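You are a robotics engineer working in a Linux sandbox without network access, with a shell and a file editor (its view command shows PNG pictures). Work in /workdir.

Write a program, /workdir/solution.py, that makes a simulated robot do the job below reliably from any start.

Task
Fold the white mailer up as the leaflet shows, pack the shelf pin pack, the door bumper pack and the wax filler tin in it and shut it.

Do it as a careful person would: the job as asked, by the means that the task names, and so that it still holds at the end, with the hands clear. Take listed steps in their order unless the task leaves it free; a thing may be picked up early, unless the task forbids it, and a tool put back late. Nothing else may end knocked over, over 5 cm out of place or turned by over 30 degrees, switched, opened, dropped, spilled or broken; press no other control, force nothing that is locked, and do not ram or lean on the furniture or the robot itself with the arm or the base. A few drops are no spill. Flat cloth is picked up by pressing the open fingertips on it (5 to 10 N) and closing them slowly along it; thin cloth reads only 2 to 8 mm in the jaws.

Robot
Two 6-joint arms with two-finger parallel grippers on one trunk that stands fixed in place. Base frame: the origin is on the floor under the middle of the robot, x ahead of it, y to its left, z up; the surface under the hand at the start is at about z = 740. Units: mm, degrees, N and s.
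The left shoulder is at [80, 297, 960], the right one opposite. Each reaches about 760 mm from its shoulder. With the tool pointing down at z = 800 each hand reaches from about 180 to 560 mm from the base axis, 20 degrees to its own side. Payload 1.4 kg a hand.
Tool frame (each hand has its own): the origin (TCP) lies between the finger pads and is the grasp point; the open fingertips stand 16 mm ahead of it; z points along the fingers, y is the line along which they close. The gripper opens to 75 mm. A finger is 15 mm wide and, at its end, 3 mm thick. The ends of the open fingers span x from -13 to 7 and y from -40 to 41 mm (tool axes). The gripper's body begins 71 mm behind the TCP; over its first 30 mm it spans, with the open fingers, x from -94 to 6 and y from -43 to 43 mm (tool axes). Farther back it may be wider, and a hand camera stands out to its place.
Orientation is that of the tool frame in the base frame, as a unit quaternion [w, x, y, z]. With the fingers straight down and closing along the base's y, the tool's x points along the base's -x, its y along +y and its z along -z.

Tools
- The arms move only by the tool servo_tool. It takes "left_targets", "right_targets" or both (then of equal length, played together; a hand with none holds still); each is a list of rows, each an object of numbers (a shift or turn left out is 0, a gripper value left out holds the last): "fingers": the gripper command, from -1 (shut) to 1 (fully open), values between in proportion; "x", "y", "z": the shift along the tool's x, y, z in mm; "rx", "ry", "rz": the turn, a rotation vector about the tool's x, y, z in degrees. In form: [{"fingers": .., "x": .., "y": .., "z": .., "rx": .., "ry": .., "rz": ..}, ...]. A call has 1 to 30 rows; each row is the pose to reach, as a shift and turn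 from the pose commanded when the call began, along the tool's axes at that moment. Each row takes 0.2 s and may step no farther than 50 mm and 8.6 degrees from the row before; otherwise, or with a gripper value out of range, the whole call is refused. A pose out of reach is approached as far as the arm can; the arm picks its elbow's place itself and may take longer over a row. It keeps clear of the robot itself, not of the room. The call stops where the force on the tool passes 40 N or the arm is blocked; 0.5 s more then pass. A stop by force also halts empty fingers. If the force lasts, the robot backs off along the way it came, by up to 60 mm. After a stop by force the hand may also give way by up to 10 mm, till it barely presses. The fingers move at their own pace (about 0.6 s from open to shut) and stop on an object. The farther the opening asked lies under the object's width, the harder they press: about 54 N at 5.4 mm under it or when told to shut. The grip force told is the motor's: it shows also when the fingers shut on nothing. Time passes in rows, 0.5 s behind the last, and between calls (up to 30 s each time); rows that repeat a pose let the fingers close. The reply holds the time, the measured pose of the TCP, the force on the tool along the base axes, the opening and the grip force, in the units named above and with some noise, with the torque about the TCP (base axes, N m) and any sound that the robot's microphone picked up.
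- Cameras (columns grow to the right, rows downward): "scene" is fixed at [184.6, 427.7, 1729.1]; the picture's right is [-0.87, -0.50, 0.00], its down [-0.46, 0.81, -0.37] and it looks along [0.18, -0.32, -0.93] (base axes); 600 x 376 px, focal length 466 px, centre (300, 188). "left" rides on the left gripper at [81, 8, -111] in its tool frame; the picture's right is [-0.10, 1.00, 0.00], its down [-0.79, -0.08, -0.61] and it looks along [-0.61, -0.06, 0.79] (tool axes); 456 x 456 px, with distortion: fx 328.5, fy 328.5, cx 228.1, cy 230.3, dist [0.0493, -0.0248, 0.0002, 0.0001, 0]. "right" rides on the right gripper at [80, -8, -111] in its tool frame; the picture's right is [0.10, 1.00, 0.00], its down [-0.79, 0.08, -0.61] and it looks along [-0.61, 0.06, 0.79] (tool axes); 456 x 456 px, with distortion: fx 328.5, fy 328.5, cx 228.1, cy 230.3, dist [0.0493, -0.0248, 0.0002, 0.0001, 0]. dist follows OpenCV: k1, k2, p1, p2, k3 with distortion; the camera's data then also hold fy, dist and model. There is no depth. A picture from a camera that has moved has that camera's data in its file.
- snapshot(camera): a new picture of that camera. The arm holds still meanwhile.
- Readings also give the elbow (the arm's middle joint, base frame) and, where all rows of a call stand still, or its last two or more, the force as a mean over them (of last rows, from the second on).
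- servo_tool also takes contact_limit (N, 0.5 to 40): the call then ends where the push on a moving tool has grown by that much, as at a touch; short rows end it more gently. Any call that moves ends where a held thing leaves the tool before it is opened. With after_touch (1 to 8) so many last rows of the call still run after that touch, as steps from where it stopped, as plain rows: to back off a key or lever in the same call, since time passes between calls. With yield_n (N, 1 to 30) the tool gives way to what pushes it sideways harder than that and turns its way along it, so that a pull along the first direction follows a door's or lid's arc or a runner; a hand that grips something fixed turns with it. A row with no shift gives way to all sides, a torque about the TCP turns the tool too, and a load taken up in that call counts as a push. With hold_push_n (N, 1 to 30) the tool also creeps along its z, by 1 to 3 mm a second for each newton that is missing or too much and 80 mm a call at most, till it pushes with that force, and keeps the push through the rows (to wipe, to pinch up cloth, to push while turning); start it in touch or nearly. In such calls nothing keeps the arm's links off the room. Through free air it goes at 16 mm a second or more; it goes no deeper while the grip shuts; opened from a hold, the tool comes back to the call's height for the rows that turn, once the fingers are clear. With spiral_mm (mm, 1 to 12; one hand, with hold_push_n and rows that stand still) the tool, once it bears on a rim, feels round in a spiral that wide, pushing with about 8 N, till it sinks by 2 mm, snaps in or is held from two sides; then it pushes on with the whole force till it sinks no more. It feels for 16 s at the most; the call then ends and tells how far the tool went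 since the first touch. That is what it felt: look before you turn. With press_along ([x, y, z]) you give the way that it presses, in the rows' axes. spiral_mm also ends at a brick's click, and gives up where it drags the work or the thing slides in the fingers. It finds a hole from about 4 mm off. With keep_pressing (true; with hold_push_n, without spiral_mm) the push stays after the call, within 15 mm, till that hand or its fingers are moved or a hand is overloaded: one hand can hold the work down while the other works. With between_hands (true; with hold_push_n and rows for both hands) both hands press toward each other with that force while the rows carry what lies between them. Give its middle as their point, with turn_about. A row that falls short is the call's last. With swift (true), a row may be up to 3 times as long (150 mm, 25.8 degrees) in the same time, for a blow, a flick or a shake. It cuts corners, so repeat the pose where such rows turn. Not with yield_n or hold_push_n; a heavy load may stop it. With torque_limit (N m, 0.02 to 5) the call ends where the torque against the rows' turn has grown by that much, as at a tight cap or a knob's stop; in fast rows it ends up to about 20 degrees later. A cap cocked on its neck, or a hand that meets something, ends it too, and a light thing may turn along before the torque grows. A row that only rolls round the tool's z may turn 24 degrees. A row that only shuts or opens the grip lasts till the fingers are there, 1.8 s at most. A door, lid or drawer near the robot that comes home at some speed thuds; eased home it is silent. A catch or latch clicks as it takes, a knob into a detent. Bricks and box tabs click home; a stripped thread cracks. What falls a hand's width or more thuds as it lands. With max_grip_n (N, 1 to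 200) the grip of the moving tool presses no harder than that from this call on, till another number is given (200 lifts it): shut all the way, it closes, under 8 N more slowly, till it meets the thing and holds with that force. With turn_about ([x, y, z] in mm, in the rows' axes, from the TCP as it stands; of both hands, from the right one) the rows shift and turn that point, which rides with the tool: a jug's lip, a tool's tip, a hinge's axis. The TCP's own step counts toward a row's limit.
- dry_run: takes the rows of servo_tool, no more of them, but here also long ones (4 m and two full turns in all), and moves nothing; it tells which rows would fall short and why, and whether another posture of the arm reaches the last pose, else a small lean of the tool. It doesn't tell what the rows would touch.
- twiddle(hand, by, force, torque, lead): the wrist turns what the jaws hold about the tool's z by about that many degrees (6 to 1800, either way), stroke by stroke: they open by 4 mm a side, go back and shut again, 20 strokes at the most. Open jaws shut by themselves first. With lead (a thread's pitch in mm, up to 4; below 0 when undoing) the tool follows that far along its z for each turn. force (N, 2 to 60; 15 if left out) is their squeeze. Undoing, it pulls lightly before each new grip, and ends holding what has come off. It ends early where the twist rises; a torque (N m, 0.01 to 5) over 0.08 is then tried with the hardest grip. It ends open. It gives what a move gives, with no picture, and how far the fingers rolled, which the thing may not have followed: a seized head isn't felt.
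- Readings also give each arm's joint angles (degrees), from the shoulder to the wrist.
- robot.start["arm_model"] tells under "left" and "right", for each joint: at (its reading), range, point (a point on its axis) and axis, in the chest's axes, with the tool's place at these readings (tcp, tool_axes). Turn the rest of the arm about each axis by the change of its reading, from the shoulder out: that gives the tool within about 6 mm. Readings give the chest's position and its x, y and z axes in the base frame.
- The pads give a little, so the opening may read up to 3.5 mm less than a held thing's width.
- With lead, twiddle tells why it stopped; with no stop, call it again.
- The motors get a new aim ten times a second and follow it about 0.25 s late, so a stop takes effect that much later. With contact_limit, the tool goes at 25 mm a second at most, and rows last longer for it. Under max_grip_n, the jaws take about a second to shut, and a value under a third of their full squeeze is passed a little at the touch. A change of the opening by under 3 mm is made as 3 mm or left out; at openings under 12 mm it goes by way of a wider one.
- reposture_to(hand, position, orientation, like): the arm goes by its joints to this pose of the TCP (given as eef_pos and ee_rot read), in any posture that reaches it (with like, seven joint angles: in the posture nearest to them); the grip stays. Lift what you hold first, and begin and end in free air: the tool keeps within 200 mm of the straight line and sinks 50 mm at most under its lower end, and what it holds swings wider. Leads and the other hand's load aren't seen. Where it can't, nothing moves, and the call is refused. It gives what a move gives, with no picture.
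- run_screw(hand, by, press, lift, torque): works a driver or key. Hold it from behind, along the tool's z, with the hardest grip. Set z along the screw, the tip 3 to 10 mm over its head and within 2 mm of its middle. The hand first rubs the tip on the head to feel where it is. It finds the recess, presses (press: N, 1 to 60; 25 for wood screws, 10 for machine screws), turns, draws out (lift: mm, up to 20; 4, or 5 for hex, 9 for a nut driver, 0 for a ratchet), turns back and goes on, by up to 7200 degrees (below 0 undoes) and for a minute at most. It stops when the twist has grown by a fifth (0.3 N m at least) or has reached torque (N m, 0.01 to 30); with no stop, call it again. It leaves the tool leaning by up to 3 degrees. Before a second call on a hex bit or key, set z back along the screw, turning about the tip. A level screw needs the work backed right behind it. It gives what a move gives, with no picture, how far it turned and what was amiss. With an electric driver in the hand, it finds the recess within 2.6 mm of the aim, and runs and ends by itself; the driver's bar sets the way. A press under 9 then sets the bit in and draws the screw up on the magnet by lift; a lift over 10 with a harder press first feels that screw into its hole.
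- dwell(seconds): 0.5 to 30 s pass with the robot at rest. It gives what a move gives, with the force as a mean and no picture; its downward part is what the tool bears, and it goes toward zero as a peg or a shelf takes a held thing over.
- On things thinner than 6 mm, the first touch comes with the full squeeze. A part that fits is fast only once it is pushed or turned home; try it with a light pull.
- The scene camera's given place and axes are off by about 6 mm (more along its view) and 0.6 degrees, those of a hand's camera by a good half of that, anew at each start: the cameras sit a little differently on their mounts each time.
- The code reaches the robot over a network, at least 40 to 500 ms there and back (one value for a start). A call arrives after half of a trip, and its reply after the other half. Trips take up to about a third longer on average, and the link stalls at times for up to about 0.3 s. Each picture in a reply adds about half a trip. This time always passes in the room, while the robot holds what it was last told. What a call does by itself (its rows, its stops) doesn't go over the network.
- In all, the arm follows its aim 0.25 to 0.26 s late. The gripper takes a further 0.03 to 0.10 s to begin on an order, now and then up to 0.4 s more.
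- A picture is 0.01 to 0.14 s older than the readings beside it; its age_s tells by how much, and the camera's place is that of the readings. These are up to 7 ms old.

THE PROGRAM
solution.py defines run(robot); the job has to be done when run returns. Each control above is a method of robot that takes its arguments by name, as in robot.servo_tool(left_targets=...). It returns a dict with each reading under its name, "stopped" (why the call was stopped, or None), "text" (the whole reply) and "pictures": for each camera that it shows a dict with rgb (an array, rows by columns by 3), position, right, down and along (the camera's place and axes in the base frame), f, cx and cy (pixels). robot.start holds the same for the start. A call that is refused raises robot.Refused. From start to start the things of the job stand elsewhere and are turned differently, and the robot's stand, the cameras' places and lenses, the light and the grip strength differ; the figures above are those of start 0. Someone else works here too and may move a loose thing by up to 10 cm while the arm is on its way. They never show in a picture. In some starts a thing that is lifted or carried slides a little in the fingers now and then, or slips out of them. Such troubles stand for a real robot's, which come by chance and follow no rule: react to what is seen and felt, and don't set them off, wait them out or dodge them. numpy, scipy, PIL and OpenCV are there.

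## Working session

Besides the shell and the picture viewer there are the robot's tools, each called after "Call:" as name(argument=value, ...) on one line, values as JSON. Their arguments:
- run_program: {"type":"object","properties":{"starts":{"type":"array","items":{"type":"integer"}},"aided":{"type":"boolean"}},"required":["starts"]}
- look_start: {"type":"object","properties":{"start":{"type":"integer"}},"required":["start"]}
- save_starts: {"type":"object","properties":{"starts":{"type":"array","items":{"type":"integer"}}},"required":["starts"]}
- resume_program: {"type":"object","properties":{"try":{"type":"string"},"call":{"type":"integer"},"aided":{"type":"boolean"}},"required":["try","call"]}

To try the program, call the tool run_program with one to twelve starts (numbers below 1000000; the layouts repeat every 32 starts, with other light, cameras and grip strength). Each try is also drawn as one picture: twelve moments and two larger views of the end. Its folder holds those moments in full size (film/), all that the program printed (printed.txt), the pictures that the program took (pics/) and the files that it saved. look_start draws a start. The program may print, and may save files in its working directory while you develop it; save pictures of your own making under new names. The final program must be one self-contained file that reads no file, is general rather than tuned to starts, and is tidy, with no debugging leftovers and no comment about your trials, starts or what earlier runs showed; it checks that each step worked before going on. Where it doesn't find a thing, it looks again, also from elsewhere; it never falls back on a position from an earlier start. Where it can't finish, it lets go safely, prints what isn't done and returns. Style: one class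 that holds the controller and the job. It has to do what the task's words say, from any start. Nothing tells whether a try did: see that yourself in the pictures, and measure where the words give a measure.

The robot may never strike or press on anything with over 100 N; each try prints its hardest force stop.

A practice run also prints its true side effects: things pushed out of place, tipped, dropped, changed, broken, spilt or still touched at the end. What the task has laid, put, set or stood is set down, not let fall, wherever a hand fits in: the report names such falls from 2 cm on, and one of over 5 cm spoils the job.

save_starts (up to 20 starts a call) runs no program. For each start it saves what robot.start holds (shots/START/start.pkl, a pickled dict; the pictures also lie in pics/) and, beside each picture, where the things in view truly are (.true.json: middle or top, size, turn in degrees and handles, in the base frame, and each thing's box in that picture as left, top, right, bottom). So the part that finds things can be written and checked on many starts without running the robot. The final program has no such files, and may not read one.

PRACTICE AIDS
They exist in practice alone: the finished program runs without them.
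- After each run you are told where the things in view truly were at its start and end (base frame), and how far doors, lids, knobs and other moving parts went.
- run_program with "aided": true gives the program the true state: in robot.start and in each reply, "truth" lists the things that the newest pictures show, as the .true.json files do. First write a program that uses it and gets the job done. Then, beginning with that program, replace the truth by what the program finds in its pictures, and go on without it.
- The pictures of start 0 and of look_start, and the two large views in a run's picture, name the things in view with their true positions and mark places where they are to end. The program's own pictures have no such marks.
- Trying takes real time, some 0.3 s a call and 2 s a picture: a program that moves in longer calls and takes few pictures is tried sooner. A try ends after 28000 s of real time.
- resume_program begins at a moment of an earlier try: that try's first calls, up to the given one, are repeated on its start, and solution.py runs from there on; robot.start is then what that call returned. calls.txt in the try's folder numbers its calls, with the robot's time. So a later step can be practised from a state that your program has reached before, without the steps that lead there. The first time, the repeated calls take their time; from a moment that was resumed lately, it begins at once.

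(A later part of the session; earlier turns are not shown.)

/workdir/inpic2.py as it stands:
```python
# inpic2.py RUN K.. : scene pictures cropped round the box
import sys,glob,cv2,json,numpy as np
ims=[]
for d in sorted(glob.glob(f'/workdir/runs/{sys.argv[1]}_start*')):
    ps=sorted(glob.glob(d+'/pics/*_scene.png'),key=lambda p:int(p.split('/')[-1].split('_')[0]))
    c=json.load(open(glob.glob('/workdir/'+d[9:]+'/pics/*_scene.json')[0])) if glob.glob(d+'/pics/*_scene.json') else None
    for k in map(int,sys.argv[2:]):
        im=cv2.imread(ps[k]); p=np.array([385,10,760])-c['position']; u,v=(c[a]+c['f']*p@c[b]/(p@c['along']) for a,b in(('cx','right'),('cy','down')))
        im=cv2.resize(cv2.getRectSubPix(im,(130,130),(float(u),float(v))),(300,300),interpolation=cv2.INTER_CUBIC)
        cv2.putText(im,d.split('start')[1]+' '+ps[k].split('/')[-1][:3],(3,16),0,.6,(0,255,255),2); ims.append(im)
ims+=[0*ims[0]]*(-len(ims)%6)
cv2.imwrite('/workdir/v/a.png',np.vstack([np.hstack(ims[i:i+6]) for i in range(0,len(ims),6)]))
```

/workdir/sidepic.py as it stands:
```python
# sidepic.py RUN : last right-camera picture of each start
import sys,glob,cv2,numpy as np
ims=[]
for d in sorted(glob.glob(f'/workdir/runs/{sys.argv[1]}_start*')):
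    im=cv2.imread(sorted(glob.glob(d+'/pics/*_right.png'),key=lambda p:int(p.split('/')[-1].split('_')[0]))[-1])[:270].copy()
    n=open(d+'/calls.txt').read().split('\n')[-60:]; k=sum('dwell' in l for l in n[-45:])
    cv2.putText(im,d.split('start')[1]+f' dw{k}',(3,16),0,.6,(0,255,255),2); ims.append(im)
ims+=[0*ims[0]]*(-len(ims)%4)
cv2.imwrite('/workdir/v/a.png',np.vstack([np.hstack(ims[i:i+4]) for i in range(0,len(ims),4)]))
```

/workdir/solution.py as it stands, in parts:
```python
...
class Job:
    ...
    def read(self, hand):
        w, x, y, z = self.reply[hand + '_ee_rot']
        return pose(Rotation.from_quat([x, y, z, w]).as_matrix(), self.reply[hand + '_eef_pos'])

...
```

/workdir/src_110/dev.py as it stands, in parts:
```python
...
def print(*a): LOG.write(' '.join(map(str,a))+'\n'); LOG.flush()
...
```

View /workdir/v/c.png

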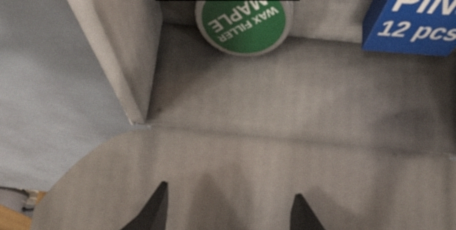

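Call:
run_program(starts=[1060,1061,1062,1063,1064,1065,1066,1067], aided=false)

```text
start 1060: the program ran to its end; ended at 1332 s after 664 calls; force stops 0; side effects: none; picture: runs/112_start1060/film.png
truly, at the start (base frame, mm): white mailer middle [451.0, 244.0, 741.0], turned -112.0 degrees; shelf pin pack middle [502.0, -16.0, 749.0], turned 177.0 degrees; white mailer inside top [454.0, 243.0, 743.0], turned -112.0 degrees; door bumper pack middle [634.0, -28.0, 748.0], turned -87.0 degrees; wax filler tin middle [381.0, -123.0, 749.0], turned 161.0 degrees; spin cap middle [370.0, -461.0, 755.0], turned 0.0 degrees; spin cap middle [370.0, -395.0, 755.0], turned 0.0 degrees; white mailer right front ear middle [321.0, 171.0, 741.0], turned to -0.0 degrees (shut 90.0, open 0.0); white mailer front wall middle [364.0, 280.0, 741.0], turned to 0.0 degrees (shut 90.0, open 0.0); white mailer right outer wall middle [403.0, 128.0, 741.0], turned to 0.0 degrees (shut 90.0, open 0.0); blue square tile middle [385.0, -300.0, 745.0], turned -90.0 degrees; white mailer right wall top middle [390.0, 95.0, 741.0], turned to 0.0 degrees (shut 90.0, open 0.0); white mailer left front ear middle [409.0, 388.0, 741.0], turned to -0.0 degrees (shut 90.0, open 0.0); setting board middle [555.0, -495.0, 766.0], turned -90.0 degrees; white mailer right inner wall middle [376.0, 62.0, 741.0], turned to 0.0 degrees (shut 90.0, open 0.0); yellow square tile middle [463.0, -300.0, 745.0], turned -90.0 degrees
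truly, at the end (base frame, mm): spin cap middle [370.0, -461.0, 755.0], turned 0.0 degrees; spin cap middle [370.0, -395.0, 755.0], turned 0.0 degrees; blue square tile middle [385.0, -300.0, 745.0], turned -90.0 degrees; teal oblong tile middle [395.0, -685.0, 745.0], turned 0.0 degrees; white oblong tile middle [395.0, -763.0, 745.0], turned 0.0 degrees; yellow square tile middle [463.0, -300.0, 745.0], turned -90.0 degrees; setting board middle [555.0, -495.0, 766.0], turned -90.0 degrees
truly, parts that move: white mailer right front ear turns from 90 (shut) to 0 (open) degrees: -0 at the start, -37.6 to 153.1 on the way, 89.5 at the end; white mailer front wall turns from 90 (shut) to 0 (open) degrees: 0 at the start, 0 to 150.7 on the way, 89.3 at the end; white mailer right outer wall turns from 90 (shut) to 0 (open) degrees: 0 at the start, -2.7 to 90.4 on the way, 89.6 at the end; white mailer right wall top turns from 90 (shut) to 0 (open) degrees: 0 at the start, -0.4 to 84.5 on the way, 81.9 at the end; white mailer left front ear turns from 90 (shut) to 0 (open) degrees: -0 at the start, -37.6 to 153.7 on the way, 89.5 at the end; white mailer right inner wall turns from 90 (shut) to 0 (open) degrees: 0 at the start, 0 to 139 on the way, 97.4 at the end; white mailer left outer wall turns from 90 (shut) to 0 (open) degrees: 0 at the start, -0.1 to 90.4 on the way, 89.6 at the end; white mailer left wall top turns from 90 (shut) to 0 (open) degrees: 0 at the start, -0.2 to 83.8 on the way, 81.2 at the end
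The mailer is folded, packed and shut.

start 1061: the program ran to its end; ended at 1233 s after 641 calls; force stops 0; side effects: none; picture: runs/112_start1061/film.png
truly, at the start (base frame, mm): white mailer middle [416.0, 228.0, 741.0], turned -142.0 degrees; shelf pin pack middle [336.0, -6.0, 749.0], turned -27.0 degrees; white mailer inside top [419.0, 225.0, 743.0], turned -142.0 degrees; door bumper pack middle [561.0, -108.0, 748.0], turned -174.0 degrees; wax filler tin middle [290.0, -115.0, 749.0], turned 19.0 degrees; white mailer right front ear middle [267.0, 230.0, 741.0], turned to -0.0 degrees (shut 90.0, open 0.0); white mailer front wall middle [359.0, 302.0, 741.0], turned to 0.0 degrees (shut 90.0, open 0.0); spin cap middle [270.0, -395.0, 755.0], turned 0.0 degrees; spin cap middle [270.0, -461.0, 755.0], turned 0.0 degrees; white mailer right outer wall middle [316.0, 151.0, 741.0], turned to 0.0 degrees (shut 90.0, open 0.0); white mailer right wall top middle [288.0, 129.0, 741.0], turned to 0.0 degrees (shut 90.0, open 0.0); white mailer right inner wall middle [260.0, 108.0, 741.0], turned to 0.0 degrees (shut 90.0, open 0.0); blue square tile middle [285.0, -300.0, 745.0], turned -90.0 degrees; yellow square tile middle [363.0, -300.0, 745.0], turned -90.0 degrees; white mailer right back ear middle [380.0, 83.0, 741.0], turned to 0.0 degrees (shut 90.0, open 0.0); white mailer back wall middle [474.0, 153.0, 741.0], turned to -0.0 degrees (shut 90.0, open 0.0)
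truly, at the end (base frame, mm): spin cap middle [270.0, -461.0, 755.0], turned 0.0 degrees; spin cap middle [270.0, -395.0, 755.0], turned 0.0 degrees; teal oblong tile middle [295.0, -685.0, 745.0], turned 0.0 degrees; blue square tile middle [285.0, -300.0, 745.0], turned -90.0 degrees; setting board middle [455.0, -495.0, 766.0], turned -90.0 degrees; yellow square tile middle [363.0, -300.0, 745.0], turned -90.0 degrees; white oblong tile middle [295.0, -763.0, 745.0], turned 0.0 degrees; white oblong tile middle [423.0, -685.0, 745.0], turned 0.0 degrees; yellow square tile middle [441.0, -300.0, 745.0], turned -90.0 degrees; black liner middle [400.0, -230.0, 747.0], turned 0.0 degrees; black liner middle [400.0, -185.0, 747.0], turned 0.0 degrees; blue square tile middle [519.0, -300.0, 745.0], turned -90.0 degrees
truly, parts that move: white mailer right front ear turns from 90 (shut) to 0 (open) degrees: -0 at the start, -35.8 to 153.2 on the way, 89.6 at the end; white mailer front wall turns from 90 (shut) to 0 (open) degrees: 0 at the start, 0 to 150.3 on the way, 89.4 at the end; white mailer right outer wall turns from 90 (shut) to 0 (open) degrees: 0 at the start, -1.7 to 90.4 on the way, 89.7 at the end; white mailer right wall top turns from 90 (shut) to 0 (open) degrees: 0 at the start, -0.2 to 80.5 on the way, 77.6 at the end; white mailer right inner wall turns from 90 (shut) to 0 (open) degrees: 0 at the start, 0 to 140.6 on the way, 101.6 at the end; white mailer right back ear turns from 90 (shut) to 0 (open) degrees: 0 at the start, 0 to 154.3 on the way, 89.6 at the end; white mailer back wall turns from 90 (shut) to 0 (open) degrees: -0 at the start, -0.4 to 91.6 on the way, 90.7 at the end; white mailer left front ear turns from 90 (shut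) to 0 (open) degrees: -0 at the start, -35.8 to 152.8 on the way, 89.6 at the end
The mailer is folded, packed and shut.

start 1062: the program ran to its end; ended at 1078 s after 616 calls; force stops 0; side effects: none; picture: runs/112_start1062/film.png
truly, at the start (base frame, mm): white mailer middle [397.0, 219.0, 741.0], turned -47.0 degrees; shelf pin pack middle [405.0, -57.0, 749.0], turned -119.0 degrees; white mailer inside top [400.0, 222.0, 743.0], turned -47.0 degrees; door bumper pack middle [619.0, -42.0, 748.0], turned 63.0 degrees; wax filler tin middle [307.0, -12.0, 749.0], turned -162.0 degrees; white mailer left front ear middle [249.0, 242.0, 741.0], turned to -0.0 degrees (shut 90.0, open 0.0); setting board middle [455.0, -495.0, 766.0], turned -90.0 degrees; white mailer left outer wall middle [311.0, 311.0, 741.0], turned to 0.0 degrees (shut 90.0, open 0.0); white mailer front wall middle [329.0, 155.0, 741.0], turned to 0.0 degrees (shut 90.0, open 0.0); white mailer left wall top middle [287.0, 337.0, 741.0], turned to 0.0 degrees (shut 90.0, open 0.0); white mailer left inner wall middle [263.0, 363.0, 741.0], turned to 0.0 degrees (shut 90.0, open 0.0); white mailer left back ear middle [385.0, 368.0, 741.0], turned to 0.0 degrees (shut 90.0, open 0.0); yellow square tile middle [363.0, -300.0, 745.0], turned -90.0 degrees; white mailer back wall middle [466.0, 283.0, 741.0], turned to -0.0 degrees (shut 90.0, open 0.0); yellow square tile middle [441.0, -300.0, 745.0], turned -90.0 degrees; blue square tile middle [285.0, -300.0, 745.0], turned -90.0 degrees
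truly, at the end (base frame, mm): spin cap middle [270.0, -461.0, 755.0], turned 0.0 degrees; spin cap middle [270.0, -395.0, 755.0], turned 0.0 degrees; teal oblong tile middle [295.0, -685.0, 745.0], turned 0.0 degrees; blue square tile middle [285.0, -300.0, 745.0], turned -90.0 degrees; setting board middle [455.0, -495.0, 766.0], turned -90.0 degrees; yellow square tile middle [363.0, -300.0, 745.0], turned -90.0 degrees; white oblong tile middle [295.0, -763.0, 745.0], turned 0.0 degrees; white oblong tile middle [423.0, -685.0, 745.0], turned 0.0 degrees; yellow square tile middle [441.0, -300.0, 745.0], turned -90.0 degrees; black liner middle [400.0, -230.0, 747.0], turned 0.0 degrees; black liner middle [400.0, -185.0, 747.0], turned 0.0 degrees; blue square tile middle [519.0, -300.0, 745.0], turned -90.0 degrees
truly, parts that move: white mailer left front ear turns from 90 (shut) to 0 (open) degrees: -0 at the start, -37.2 to 153.6 on the way, 89.6 at the end; white mailer left outer wall turns from 90 (shut) to 0 (open) degrees: 0 at the start, -0.1 to 90.4 on the way, 89.7 at the end; white mailer front wall turns from 90 (shut) to 0 (open) degrees: 0 at the start, 0 to 150.7 on the way, 89.3 at the end; white mailer left wall top turns from 90 (shut) to 0 (open) degrees: 0 at the start, -0.2 to 81.2 on the way, 78 at the end; white mailer left inner wall turns from 90 (shut) to 0 (open) degrees: 0 at the start, 0 to 138.5 on the way, 101.3 at the end; white mailer left back ear turns from 90 (shut) to 0 (open) degrees: 0 at the start, 0 to 153.5 on the way, 89.6 at the end; white mailer back wall turns from 90 (shut) to 0 (open) degrees: -0 at the start, -0.4 to 91.2 on the way, 91.1 at the end; white mailer left lid wing turns from 90 (shut) to 0 (open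) degrees: 0 at the start, -0.4 to 150.5 on the way, 89.3 at the end
The mailer is folded, packed and shut.

start 1063: the program ran to its end; ended at 1383 s after 695 calls; force stops 0; side effects: none; picture: runs/112_start1063/film.png
truly, at the start (base frame, mm): white mailer middle [521.0, 139.0, 741.0], turned 40.0 degrees; shelf pin pack middle [424.0, -130.0, 749.0], turned 85.0 degrees; white mailer inside top [518.0, 142.0, 743.0], turned 40.0 degrees; door bumper pack middle [589.0, -86.0, 748.0], turned -136.0 degrees; wax filler tin middle [267.0, -66.0, 749.0], turned 30.0 degrees; spin cap middle [320.0, -461.0, 755.0], turned 0.0 degrees; spin cap middle [320.0, -395.0, 755.0], turned 0.0 degrees; white mailer left back ear middle [371.0, 135.0, 741.0], turned to 0.0 degrees (shut 90.0, open 0.0); white mailer left lid wing middle [319.0, 215.0, 741.0], turned to 0.0 degrees (shut 90.0, open 0.0); white mailer left wall top middle [396.0, 36.0, 741.0], turned to 0.0 degrees (shut 90.0, open 0.0); white mailer left inner wall middle [369.0, 13.0, 741.0], turned to 0.0 degrees (shut 90.0, open 0.0); white mailer left outer wall middle [423.0, 58.0, 741.0], turned to 0.0 degrees (shut 90.0, open 0.0); blue square tile middle [335.0, -300.0, 745.0], turned -90.0 degrees; white mailer back wall middle [461.0, 211.0, 741.0], turned to -0.0 degrees (shut 90.0, open 0.0); white mailer lid middle [402.0, 282.0, 741.0], turned to -0.0 degrees (shut 90.0, open 0.0); yellow square tile middle [413.0, -300.0, 745.0], turned -90.0 degrees
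truly, at the end (base frame, mm): spin cap middle [320.0, -461.0, 755.0], turned 0.0 degrees; spin cap middle [320.0, -395.0, 755.0], turned 0.0 degrees; blue square tile middle [335.0, -300.0, 745.0], turned -90.0 degrees; teal oblong tile middle [345.0, -685.0, 745.0], turned 0.0 degrees; yellow square tile middle [413.0, -300.0, 745.0], turned -90.0 degrees; white oblong tile middle [345.0, -763.0, 745.0], turned 0.0 degrees; setting board middle [505.0, -495.0, 766.0], turned -90.0 degrees; white oblong tile middle [473.0, -685.0, 745.0], turned 0.0 degrees; yellow square tile middle [491.0, -300.0, 745.0], turned -90.0 degrees; black liner middle [450.0, -230.0, 747.0], turned 0.0 degrees
truly, parts that move: white mailer left back ear turns from 90 (shut) to 0 (open) degrees: 0 at the start, 0 to 153.6 on the way, 89.6 at the end; white mailer left lid wing turns from 90 (shut) to 0 (open) degrees: 0 at the start, -0.8 to 151.2 on the way, 89.9 at the end; white mailer left wall top turns from 90 (shut) to 0 (open) degrees: 0 at the start, -0.3 to 81.6 on the way, 78.5 at the end; white mailer left inner wall turns from 90 (shut) to 0 (open) degrees: 0 at the start, 0 to 135.6 on the way, 100.8 at the end; white mailer left outer wall turns from 90 (shut) to 0 (open) degrees: 0 at the start, -0.1 to 90.5 on the way, 89.7 at the end; white mailer back wall turns from 90 (shut) to 0 (open) degrees: -0 at the start, -0.3 to 91.9 on the way, 91.1 at the end; white mailer lid turns from 90 (shut) to 0 (open) degrees: -0 at the start, -5.5 to 91.1 on the way, 91.1 at the end; white mailer tuck flap turns from 90 (shut) to 0 (open) degrees: -0 at the start, -14.6 to 120.2 on the way, 88.5 at the end
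The mailer is folded, packed and shut.

start 1064: the program ran to its end; ended at 1124 s after 582 calls; force stops 0; side effects: none; picture: runs/112_start1064/film.png
truly, at the start (base frame, mm): white mailer middle [546.0, 96.0, 741.0], turned 24.0 degrees; shelf pin pack middle [578.0, -115.0, 749.0], turned 97.0 degrees; white mailer inside top [544.0, 100.0, 743.0], turned 24.0 degrees; door bumper pack middle [357.0, -129.0, 748.0], turned -51.0 degrees; wax filler tin middle [366.0, -211.0, 749.0], turned -95.0 degrees; black liner middle [500.0, -285.0, 747.0], turned 0.0 degrees; white mailer left inner wall middle [365.0, 17.0, 741.0], turned to 0.0 degrees (shut 90.0, open 0.0); blue square tile middle [385.0, -400.0, 745.0], turned -90.0 degrees; black liner middle [500.0, -330.0, 747.0], turned 0.0 degrees; white mailer left wall top middle [398.0, 31.0, 741.0], turned to 0.0 degrees (shut 90.0, open 0.0); white mailer left back ear middle [401.0, 134.0, 741.0], turned to 0.0 degrees (shut 90.0, open 0.0); white mailer left front ear middle [475.0, -36.0, 741.0], turned to -0.0 degrees (shut 90.0, open 0.0); white mailer left outer wall middle [431.0, 46.0, 741.0], turned to 0.0 degrees (shut 90.0, open 0.0); yellow square tile middle [463.0, -400.0, 745.0], turned -90.0 degrees; white mailer left lid wing middle [374.0, 225.0, 741.0], turned to 0.0 degrees (shut 90.0, open 0.0); yellow square tile middle [541.0, -400.0, 745.0], turned -90.0 degrees
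truly, at the end (base frame, mm): spin cap middle [370.0, -495.0, 755.0], turned 0.0 degrees; blue square tile middle [385.0, -400.0, 745.0], turned -90.0 degrees; yellow square tile middle [463.0, -400.0, 745.0], turned -90.0 degrees; black liner middle [500.0, -330.0, 747.0], turned 0.0 degrees; teal oblong tile middle [395.0, -785.0, 745.0], turned 0.0 degrees; yellow square tile middle [541.0, -400.0, 745.0], turned -90.0 degrees; black liner middle [500.0, -285.0, 747.0], turned 0.0 degrees; setting board middle [555.0, -595.0, 766.0], turned -90.0 degrees
truly, parts that move: white mailer left inner wall turns from 90 (shut) to 0 (open) degrees: 0 at the start, 0 to 138.1 on the way, 100.3 at the end; white mailer left wall top turns from 90 (shut) to 0 (open) degrees: 0 at the start, -0.4 to 82 on the way, 79 at the end; white mailer left back ear turns from 90 (shut) to 0 (open) degrees: 0 at the start, 0 to 153.5 on the way, 89.6 at the end; white mailer left front ear turns from 90 (shut) to 0 (open) degrees: -0 at the start, -40.1 to 153.5 on the way, 89.6 at the end; white mailer left outer wall turns from 90 (shut) to 0 (open) degrees: 0 at the start, -0.2 to 90.4 on the way, 89.7 at the end; white mailer left lid wing turns from 90 (shut) to 0 (open) degrees: 0 at the start, -0.2 to 150.1 on the way, 89.1 at the end; white mailer tuck flap turns from 90 (shut) to 0 (open) degrees: -0 at the start, -15.8 to 125.9 on the way, 88.1 at the end; white mailer lid turns from 90 (shut) to 0 (open) degrees: -0 at the start, -5.5 to 91.5 on the way, 91.4 at the end
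The mailer is folded, packed and shut.

start 1065: the program ran to its end; ended at 1093 s after 618 calls; force stops 0; side effects: none; picture: runs/112_start1065/film.png
truly, at the start (base frame, mm): white mailer middle [476.0, 113.0, 741.0], turned -71.0 degrees; shelf pin pack middle [548.0, -201.0, 749.0], turned -153.0 degrees; white mailer inside top [480.0, 115.0, 743.0], turned -71.0 degrees; door bumper pack middle [669.0, -42.0, 748.0], turned -179.0 degrees; wax filler tin middle [645.0, -194.0, 749.0], turned -119.0 degrees; white mailer left front ear middle [350.0, 194.0, 741.0], turned to -0.0 degrees (shut 90.0, open 0.0); white mailer front wall middle [387.0, 83.0, 741.0], turned to 0.0 degrees (shut 90.0, open 0.0); white mailer right front ear middle [426.0, -28.0, 741.0], turned to -0.0 degrees (shut 90.0, open 0.0); black liner middle [550.0, -285.0, 747.0], turned 0.0 degrees; blue square tile middle [435.0, -400.0, 745.0], turned -90.0 degrees; white mailer right inner wall middle [540.0, -73.0, 741.0], turned to 0.0 degrees (shut 90.0, open 0.0); white mailer left outer wall middle [435.0, 233.0, 741.0], turned to 0.0 degrees (shut 90.0, open 0.0); white mailer right wall top middle [528.0, -40.0, 741.0], turned to 0.0 degrees (shut 90.0, open 0.0); black liner middle [550.0, -330.0, 747.0], turned 0.0 degrees; white mailer left wall top middle [423.0, 267.0, 741.0], turned to 0.0 degrees (shut 90.0, open 0.0); white mailer right outer wall middle [517.0, -6.0, 741.0], turned to 0.0 degrees (shut 90.0, open 0.0)
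truly, at the end (base frame, mm): spin cap middle [420.0, -495.0, 755.0], turned 0.0 degrees; spin cap middle [420.0, -561.0, 755.0], turned 0.0 degrees; blue square tile middle [435.0, -400.0, 745.0], turned -90.0 degrees; yellow square tile middle [513.0, -400.0, 745.0], turned -90.0 degrees
truly, parts that move: white mailer left front ear turns from 90 (shut) to 0 (open) degrees: -0 at the start, -40.7 to 153.7 on the way, 89.6 at the end; white mailer front wall turns from 90 (shut) to 0 (open) degrees: 0 at the start, 0 to 151.5 on the way, 89.4 at the end; white mailer right front ear turns from 90 (shut) to 0 (open) degrees: -0 at the start, -40.7 to 153.3 on the way, 89.6 at the end; white mailer right inner wall turns from 90 (shut) to 0 (open) degrees: 0 at the start, 0 to 138.1 on the way, 101.9 at the end; white mailer left outer wall turns from 90 (shut) to 0 (open) degrees: 0 at the start, -2.1 to 90.5 on the way, 89.7 at the end; white mailer right wall top turns from 90 (shut) to 0 (open) degrees: 0 at the start, -0.2 to 80.6 on the way, 77.3 at the end; white mailer left wall top turns from 90 (shut) to 0 (open) degrees: 0 at the start, -0.4 to 82 on the way, 78.6 at the end; white mailer right outer wall turns from 90 (shut) to 0 (open) degrees: 0 at the start, -2.7 to 90.4 on the way, 89.7 at the end
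The mailer is folded, packed and shut.

start 1066: the program ran to its end; ended at 1374 s after 613 calls; force stops 1, the hardest at 40 N; side effects: none; picture: runs/112_start1066/film.png
truly, at the start (base frame, mm): white mailer middle [398.0, 58.0, 741.0], turned -95.0 degrees; shelf pin pack middle [619.0, -182.0, 749.0], turned 78.0 degrees; white mailer inside top [402.0, 58.0, 743.0], turned -95.0 degrees; door bumper pack middle [500.0, -169.0, 748.0], turned 114.0 degrees; wax filler tin middle [375.0, -257.0, 749.0], turned -29.0 degrees; white mailer front wall middle [305.0, 67.0, 741.0], turned to 0.0 degrees (shut 90.0, open 0.0); white mailer right inner wall middle [380.0, -138.0, 741.0], turned to 0.0 degrees (shut 90.0, open 0.0); white mailer right wall top middle [384.0, -103.0, 741.0], turned to 0.0 degrees (shut 90.0, open 0.0); white mailer right front ear middle [295.0, -50.0, 741.0], turned to -0.0 degrees (shut 90.0, open 0.0); white mailer right outer wall middle [387.0, -67.0, 741.0], turned to 0.0 degrees (shut 90.0, open 0.0); white mailer left front ear middle [317.0, 184.0, 741.0], turned to -0.0 degrees (shut 90.0, open 0.0); white mailer right back ear middle [480.0, -67.0, 741.0], turned to 0.0 degrees (shut 90.0, open 0.0); white mailer left outer wall middle [410.0, 184.0, 741.0], turned to 0.0 degrees (shut 90.0, open 0.0); black liner middle [500.0, -335.0, 747.0], turned 0.0 degrees; white mailer back wall middle [492.0, 50.0, 741.0], turned to -0.0 degrees (shut 90.0, open 0.0); white mailer left wall top middle [413.0, 219.0, 741.0], turned to 0.0 degrees (shut 90.0, open 0.0)
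truly, at the end (base frame, mm): white mailer middle [380.0, 37.0, 741.0], turned -96.0 degrees; spin cap middle [370.0, -545.0, 755.0], turned 0.0 degrees; blue square tile middle [385.0, -450.0, 745.0], turned -90.0 degrees; spin cap middle [370.0, -611.0, 755.0], turned 0.0 degrees; yellow square tile middle [463.0, -450.0, 745.0], turned -90.0 degrees; black liner middle [500.0, -380.0, 747.0], turned 0.0 degrees; black liner middle [500.0, -335.0, 747.0], turned 0.0 degrees; yellow square tile middle [541.0, -450.0, 745.0], turned -90.0 degrees; setting board middle [555.0, -645.0, 766.0], turned -90.0 degrees
truly, parts that move: white mailer front wall turns from 90 (shut) to 0 (open) degrees: 0 at the start, 0 to 151 on the way, 89.4 at the end; white mailer right inner wall turns from 90 (shut) to 0 (open) degrees: 0 at the start, 0 to 136.7 on the way, 102.2 at the end; white mailer right wall top turns from 90 (shut) to 0 (open) degrees: 0 at the start, -0.3 to 80.2 on the way, 77 at the end; white mailer right front ear turns from 90 (shut) to 0 (open) degrees: -0 at the start, -38.9 to 153.6 on the way, 89.6 at the end; white mailer right outer wall turns from 90 (shut) to 0 (open) degrees: 0 at the start, -3.4 to 90.4 on the way, 89.7 at the end; white mailer left front ear turns from 90 (shut) to 0 (open) degrees: -0 at the start, -38.9 to 153.5 on the way, 89.5 at the end; white mailer right back ear turns from 90 (shut) to 0 (open) degrees: 0 at the start, 0 to 153.9 on the way, 89.6 at the end; white mailer left outer wall turns from 90 (shut) to 0 (open) degrees: 0 at the start, -0.1 to 90.4 on the way, 89.6 at the end
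The mailer is folded, packed and shut.

start 1067: the program ran to its end; ended at 1127 s after 619 calls; force stops 0; side effects: none; picture: runs/112_start1067/film.png
truly, at the start (base frame, mm): white mailer middle [381.0, 138.0, 741.0], turned -106.0 degrees; shelf pin pack middle [522.0, -171.0, 749.0], turned 137.0 degrees; white mailer inside top [385.0, 137.0, 743.0], turned -106.0 degrees; door bumper pack middle [425.0, -126.0, 748.0], turned 149.0 degrees; wax filler tin middle [296.0, -186.0, 749.0], turned -93.0 degrees; white mailer front wall middle [291.0, 163.0, 741.0], turned to 0.0 degrees (shut 90.0, open 0.0); white mailer right inner wall middle [328.0, -52.0, 741.0], turned to 0.0 degrees (shut 90.0, open 0.0); white mailer right front ear middle [260.0, 50.0, 741.0], turned to -0.0 degrees (shut 90.0, open 0.0); white mailer right wall top middle [337.0, -18.0, 741.0], turned to 0.0 degrees (shut 90.0, open 0.0); white mailer right outer wall middle [347.0, 17.0, 741.0], turned to 0.0 degrees (shut 90.0, open 0.0); white mailer left front ear middle [323.0, 276.0, 741.0], turned to -0.0 degrees (shut 90.0, open 0.0); white mailer left outer wall middle [415.0, 260.0, 741.0], turned to 0.0 degrees (shut 90.0, open 0.0); white mailer back wall middle [472.0, 113.0, 741.0], turned to -0.0 degrees (shut 90.0, open 0.0); black liner middle [400.0, -285.0, 747.0], turned 0.0 degrees; white mailer right back ear middle [439.0, 0.0, 741.0], turned to 0.0 degrees (shut 90.0, open 0.0); white mailer left wall top middle [424.0, 294.0, 741.0], turned to 0.0 degrees (shut 90.0, open 0.0)
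truly, at the end (base frame, mm): spin cap middle [270.0, -495.0, 755.0], turned 0.0 degrees; spin cap middle [270.0, -561.0, 755.0], turned 0.0 degrees; blue square tile middle [285.0, -400.0, 745.0], turned -90.0 degrees; yellow square tile middle [363.0, -400.0, 745.0], turned -90.0 degrees; black liner middle [400.0, -330.0, 747.0], turned 0.0 degrees; yellow square tile middle [441.0, -400.0, 745.0], turned -90.0 degrees; setting board middle [455.0, -595.0, 766.0], turned -90.0 degrees; black liner middle [400.0, -285.0, 747.0], turned 0.0 degrees; teal oblong tile middle [295.0, -785.0, 745.0], turned 0.0 degrees; blue square tile middle [519.0, -400.0, 745.0], turned -90.0 degrees; white oblong tile middle [423.0, -785.0, 745.0], turned 0.0 degrees; white oblong tile middle [295.0, -863.0, 745.0], turned 0.0 degrees
truly, parts that move: white mailer front wall turns from 90 (shut) to 0 (open) degrees: 0 at the start, 0 to 149.8 on the way, 89.2 at the end; white mailer right inner wall turns from 90 (shut) to 0 (open) degrees: 0 at the start, 0 to 138.1 on the way, 101.2 at the end; white mailer right front ear turns from 90 (shut) to 0 (open) degrees: -0 at the start, -33.8 to 153.2 on the way, 89.6 at the end; white mailer right wall top turns from 90 (shut) to 0 (open) degrees: 0 at the start, -0.3 to 81.1 on the way, 78 at the end; white mailer right outer wall turns from 90 (shut) to 0 (open) degrees: 0 at the start, -2.1 to 90.5 on the way, 89.7 at the end; white mailer left front ear turns from 90 (shut) to 0 (open) degrees: -0 at the start, -33.8 to 153.6 on the way, 89.6 at the end; white mailer left outer wall turns from 90 (shut) to 0 (open) degrees: 0 at the start, -0.1 to 90.4 on the way, 89.7 at the end; white mailer back wall turns from 90 (shut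) to 0 (open) degrees: -0 at the start, -0.4 to 91.2 on the way, 91.2 at the end
The mailer is folded, packed and shut.
```

```bash
cd /workdir; python3 sidepic.py 112 && cp v/a.png v/b.png && python3 inpic2.py 112 -12 -7; tail -50 runs/112_start1066/calls.txt | awk '{printf "%s:%s ", $1, substr($4,1,2)}'; ls runs/112_start1066/film
```

```text
564:sn 565:se 566:se 567:se 568:dw 569:se 570:se 571:se 572:sn 573:sn 574:sn 575:se 576:se 577:se 578:se 579:se 580:se 581:se 582:se 583:se 584:se 585:se 586:se 587:se 588:se 589:se 590:se 591:se 592:se 593:se 594:se 595:se 596:se 597:se 598:se 599:se 600:se 601:dw 602:se 603:se 604:sn 605:sn 606:se 607:se 608:se 609:se 610:sn 611:sn 612:se 613:se 00_0s.png
01_154s.png
02_303s.png
03_498s.png
04_678s.png
05_815s.png
06_939s.png
07_1069s.png
08_1178s.png
09_1252s.png
10_1347s.png
11_1374s.png
```

View /workdir/v/b.png

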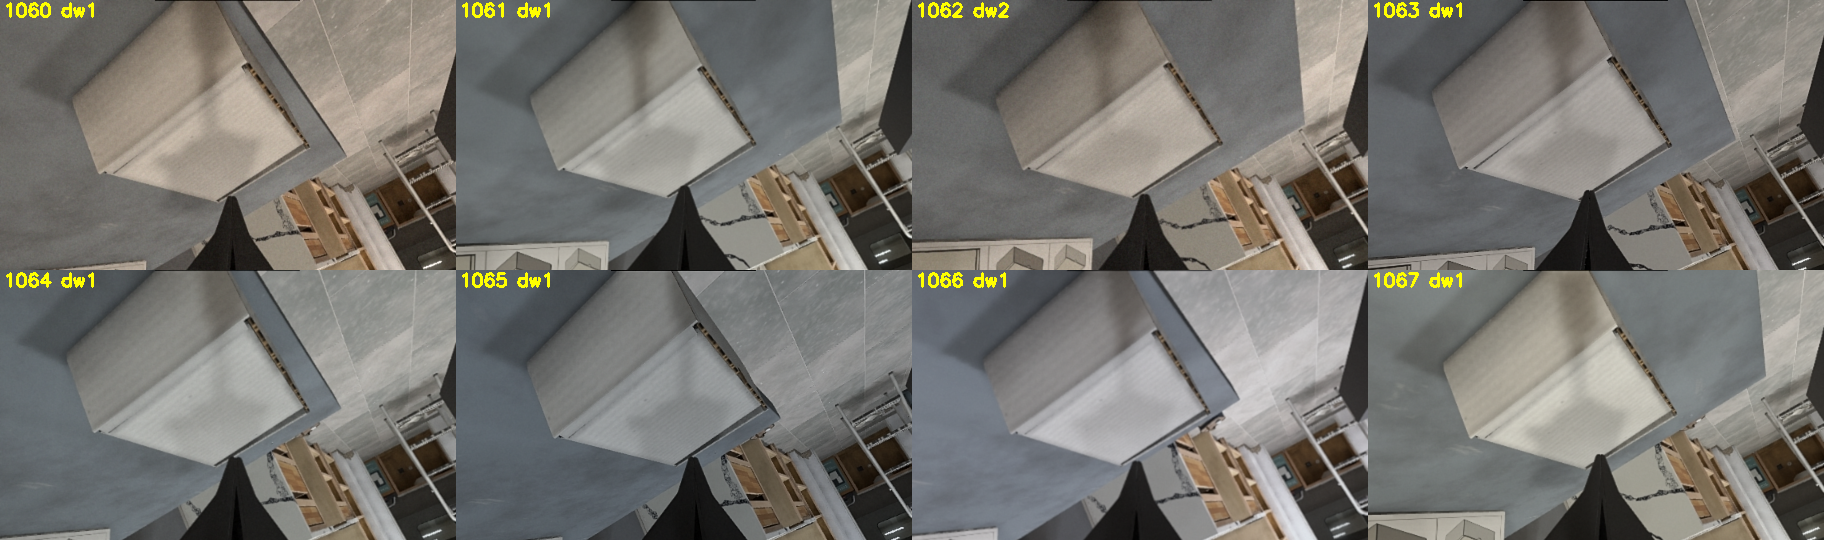

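View /workdir/v/a.png

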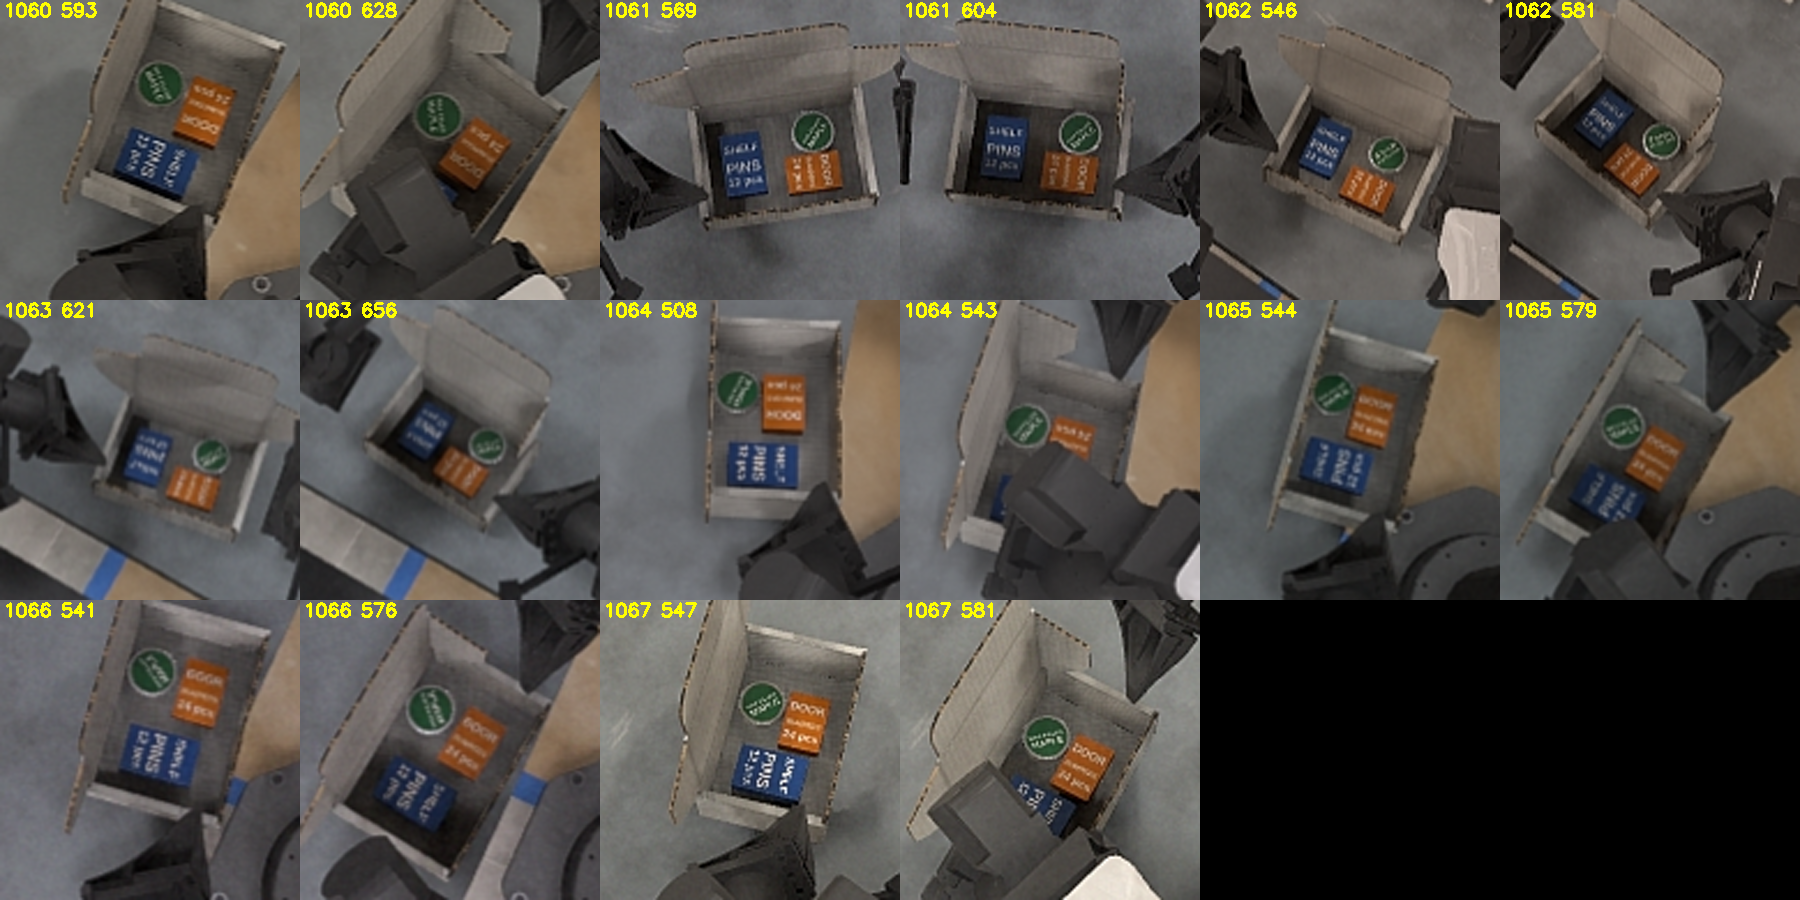

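View /workdir/runs/112_start1066/film.png

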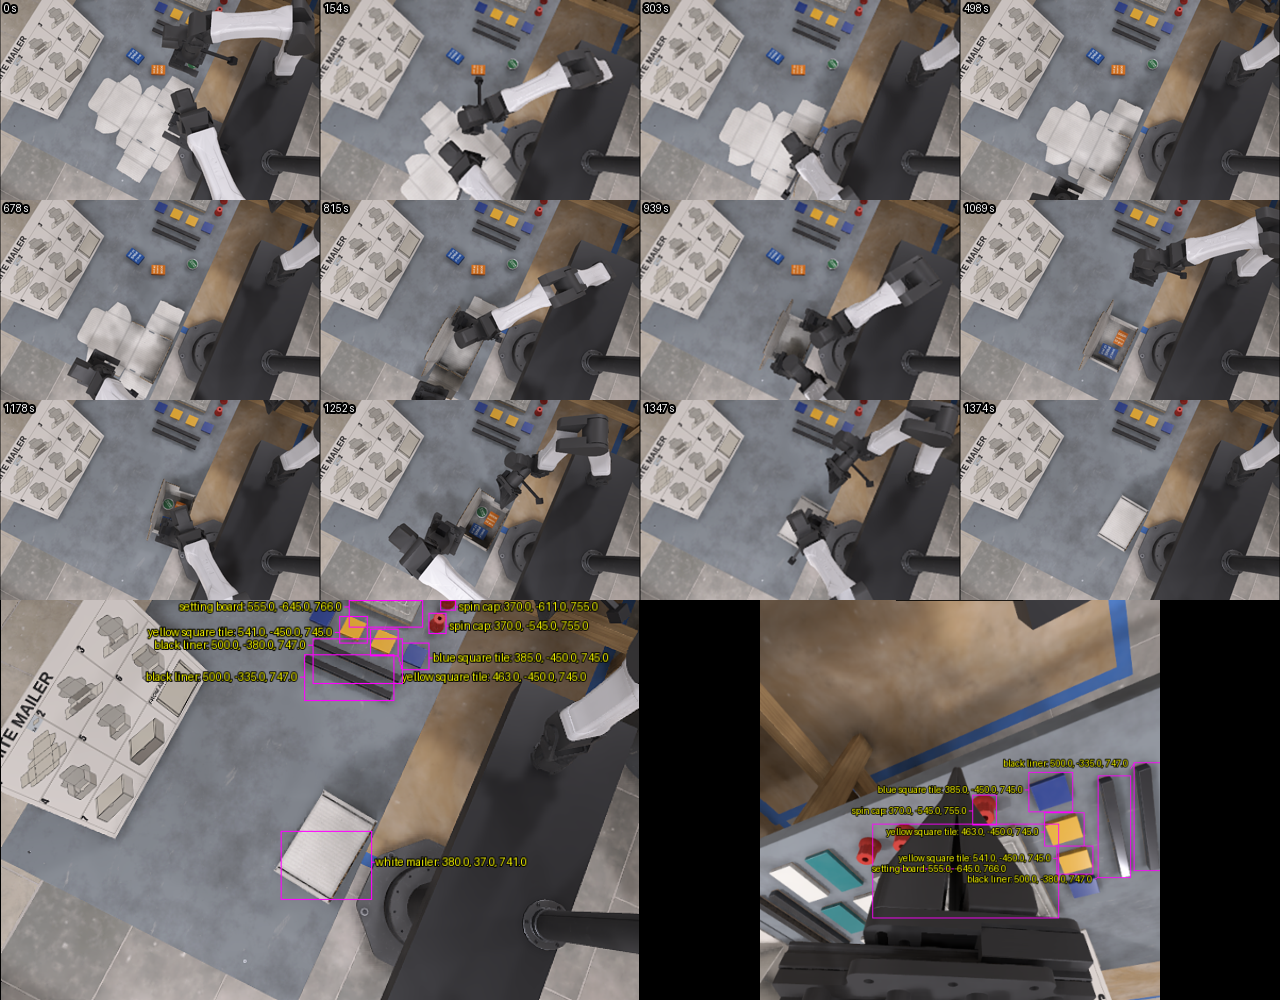

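```bash
cd /workdir
cmp solution.py final_110.py && echo same; grep -n -i -E "truth|aided|pickle|open\(|imread|imwrite|debug|trial|\bstart [0-9]|try [0-9]|TODO" solution.py | head; grep -n "print(\|^import\|^from\|^class \|^def run" solution.py; awk 'length>135' solution.py | wc -l
python3 - <<'E'
import ast,re
s=open('solution.py').read(); t=ast.parse(s)
names=[n.name for n in ast.walk(t) if isinstance(n,ast.FunctionDef)]+[x.id for n in t.body if isinstance(n,ast.Assign) for tg in n.targets for x in ast.walk(tg) if isinstance(x,ast.Name)]+[a.asname or a.name for n in t.body if isinstance(n,(ast.Import,ast.ImportFrom)) for a in n.names]
print('unused:',[n for n in names if len(re.findall(r'\b'+n+r'\b',s))<2])
E
awk '$4=="dwell"{printf "%s ",$1} END{print NR}' runs/112_start1062/calls.txt
for f in $(grep -l "!! stopped.*force" runs/09[0-9]_*/log.txt runs/10[0-9]_*/log.txt); do echo $f; grep -B2 -A2 "!! stopped.*force" $f | sed -E 's/np.float64\((-?[0-9]+)[^)]*\)/\1/g' | cut -c1-150 | head -6; done | head -60
```

```text
same
7:import re
8:from contextlib import suppress
9:from itertools import islice, product
10:from types import SimpleNamespace
12:import cv2
13:import numpy as np
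14:from scipy.spatial.transform import Rotation
351:class Trouble(Exception):
355:class Job:
1031:    def footprint(self, box):
1037:        return [outline for box in path for outline in self.footprint(box)]
1048:                xs = np.vstack(self.footprint(flat(0, 0, yaw)))[:, 0]
1395:        corners = np.vstack(self.footprint(self.box))
1410:            now, turning = self.footprint(self.box), self.swept(route)
1681:                self.fetch(name, self.footprint(self.box))
1998:                print(f'Gave up: {trouble}. Not done: {", ".join(words for _, words in steps[k:])}.')
2000:        print('The mailer is folded, packed and shut.')
2003:def run(robot):
0
unused: ['__init__']
116 133 144 171 184 203 224 242 259 270 288 304 315 333 364 397 526 560 573 604 616
runs/093_start249/log.txt
[449] jaws r [66 39 23] e[-14 5 8] F[8 -12 27] g13.4/10
[451] jaws r [66 40 23] e[-15 6 8] F[8 -11 28] g13.4/10
  [452] !! stopped in row 5 (right hand): the force on the tool passed its limit  
  [452] TROUBLE stopped in row 5 (right hand): the force on the tool passed its limit at 40 N (the readings are from after the @ bear:1342 latch:1362 
[455] then l [-114 37 23] e[0 0 0] F[-1 1 0] g8.9/31 B(420,142,-80,2) ri:114
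runs/093_start250/log.txt
[72] dragged 1/9/9 [422.2 253.4 -41.8] l [-3 81 -1] e[-3 -14 -3] F[1 4 5] g0.0/10 B(410,272,-48,0)
[72] dragged r [132 -103 0] e[7 -8 -2] F[-4 -3 10] g0.0/8
  [73] !! stopped in row 8 (right hand): the force on the tool passed its limit  
[78] look drag 0.98  B(393,244,-45,0)
[82] look drag 0.96 
runs/103_start1033/log.txt
[67] dragged 10/14/15 [422.8 150.  -20.2] l [-9 97 2] e[-9 2 0] F[5 -2 8] g0.0/0 B(400,187,-55,0)
[67] dragged r [192 -31 4] e[-8 -1 2] F[-4 -7 8] g0.0/0
  [68] !! stopped in row 3 (right hand): the force on the tool passed its limit  
[73] look drag 0.76  B(395,189,-55,0)
[78] look drag 0.93 
--
runs/106_start253/log.txt
[107] dragged 1/16/16 [442.7 269.7 -99.3] l [-62 84 0] e[-2 -11 -2] F[1 5 7] g0.0/45 B(438,291,-106,0)
[107] dragged r [217 -32 -2] e[17 -2 -4] F[-2 -3 8] g0.6/0
  [108] !! stopped in row 10 (right hand): the force on the tool passed its limit 
[113] look drag 0.97  B(421,296,-104,0)
[117] look drag 0.97 
runs/106_start265/log.txt
[67] dragged 10/15/15 [425.  150.  -20.2] l [-6 98 3] e[-6 3 1] F[6 -1 6] g0.2/0 B(398,185,-56,0)
[67] dragged r [187 -37 2] e[-13 -7 0] F[-8 -11 13] g0.0/0
  [68] !! stopped in row 6 (right hand): the force on the tool passed its limit  
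[73] look drag 0.84  B(380,189,-56,0)
[78] look drag 0.98 
[81] dragged 1/8/8 [400.6 172.8 -34.1] l [-12 97 3] e[-12 2 1] F[5 1 6] g0.3/0 B(390,188,-43,0)
runs/107_start265/log.txt
[66] dragged 7/15/15 [425.9 150.  -43.1] l [-4 98 4] e[-4 3 2] F[5 -1 5] g0.2/0 B(419,177,-67,0)
[66] dragged r [198 -21 5] e[-2 9 3] F[-2 -4 6] g0.0/0
  [67] !! stopped in row 9 (right hand): the force on the tool passed its limit  
[72] look drag 0.95 e[ 1.9 -2.2  0.3]  B(398,189,-64,0)
[76] look drag 0.94 
```

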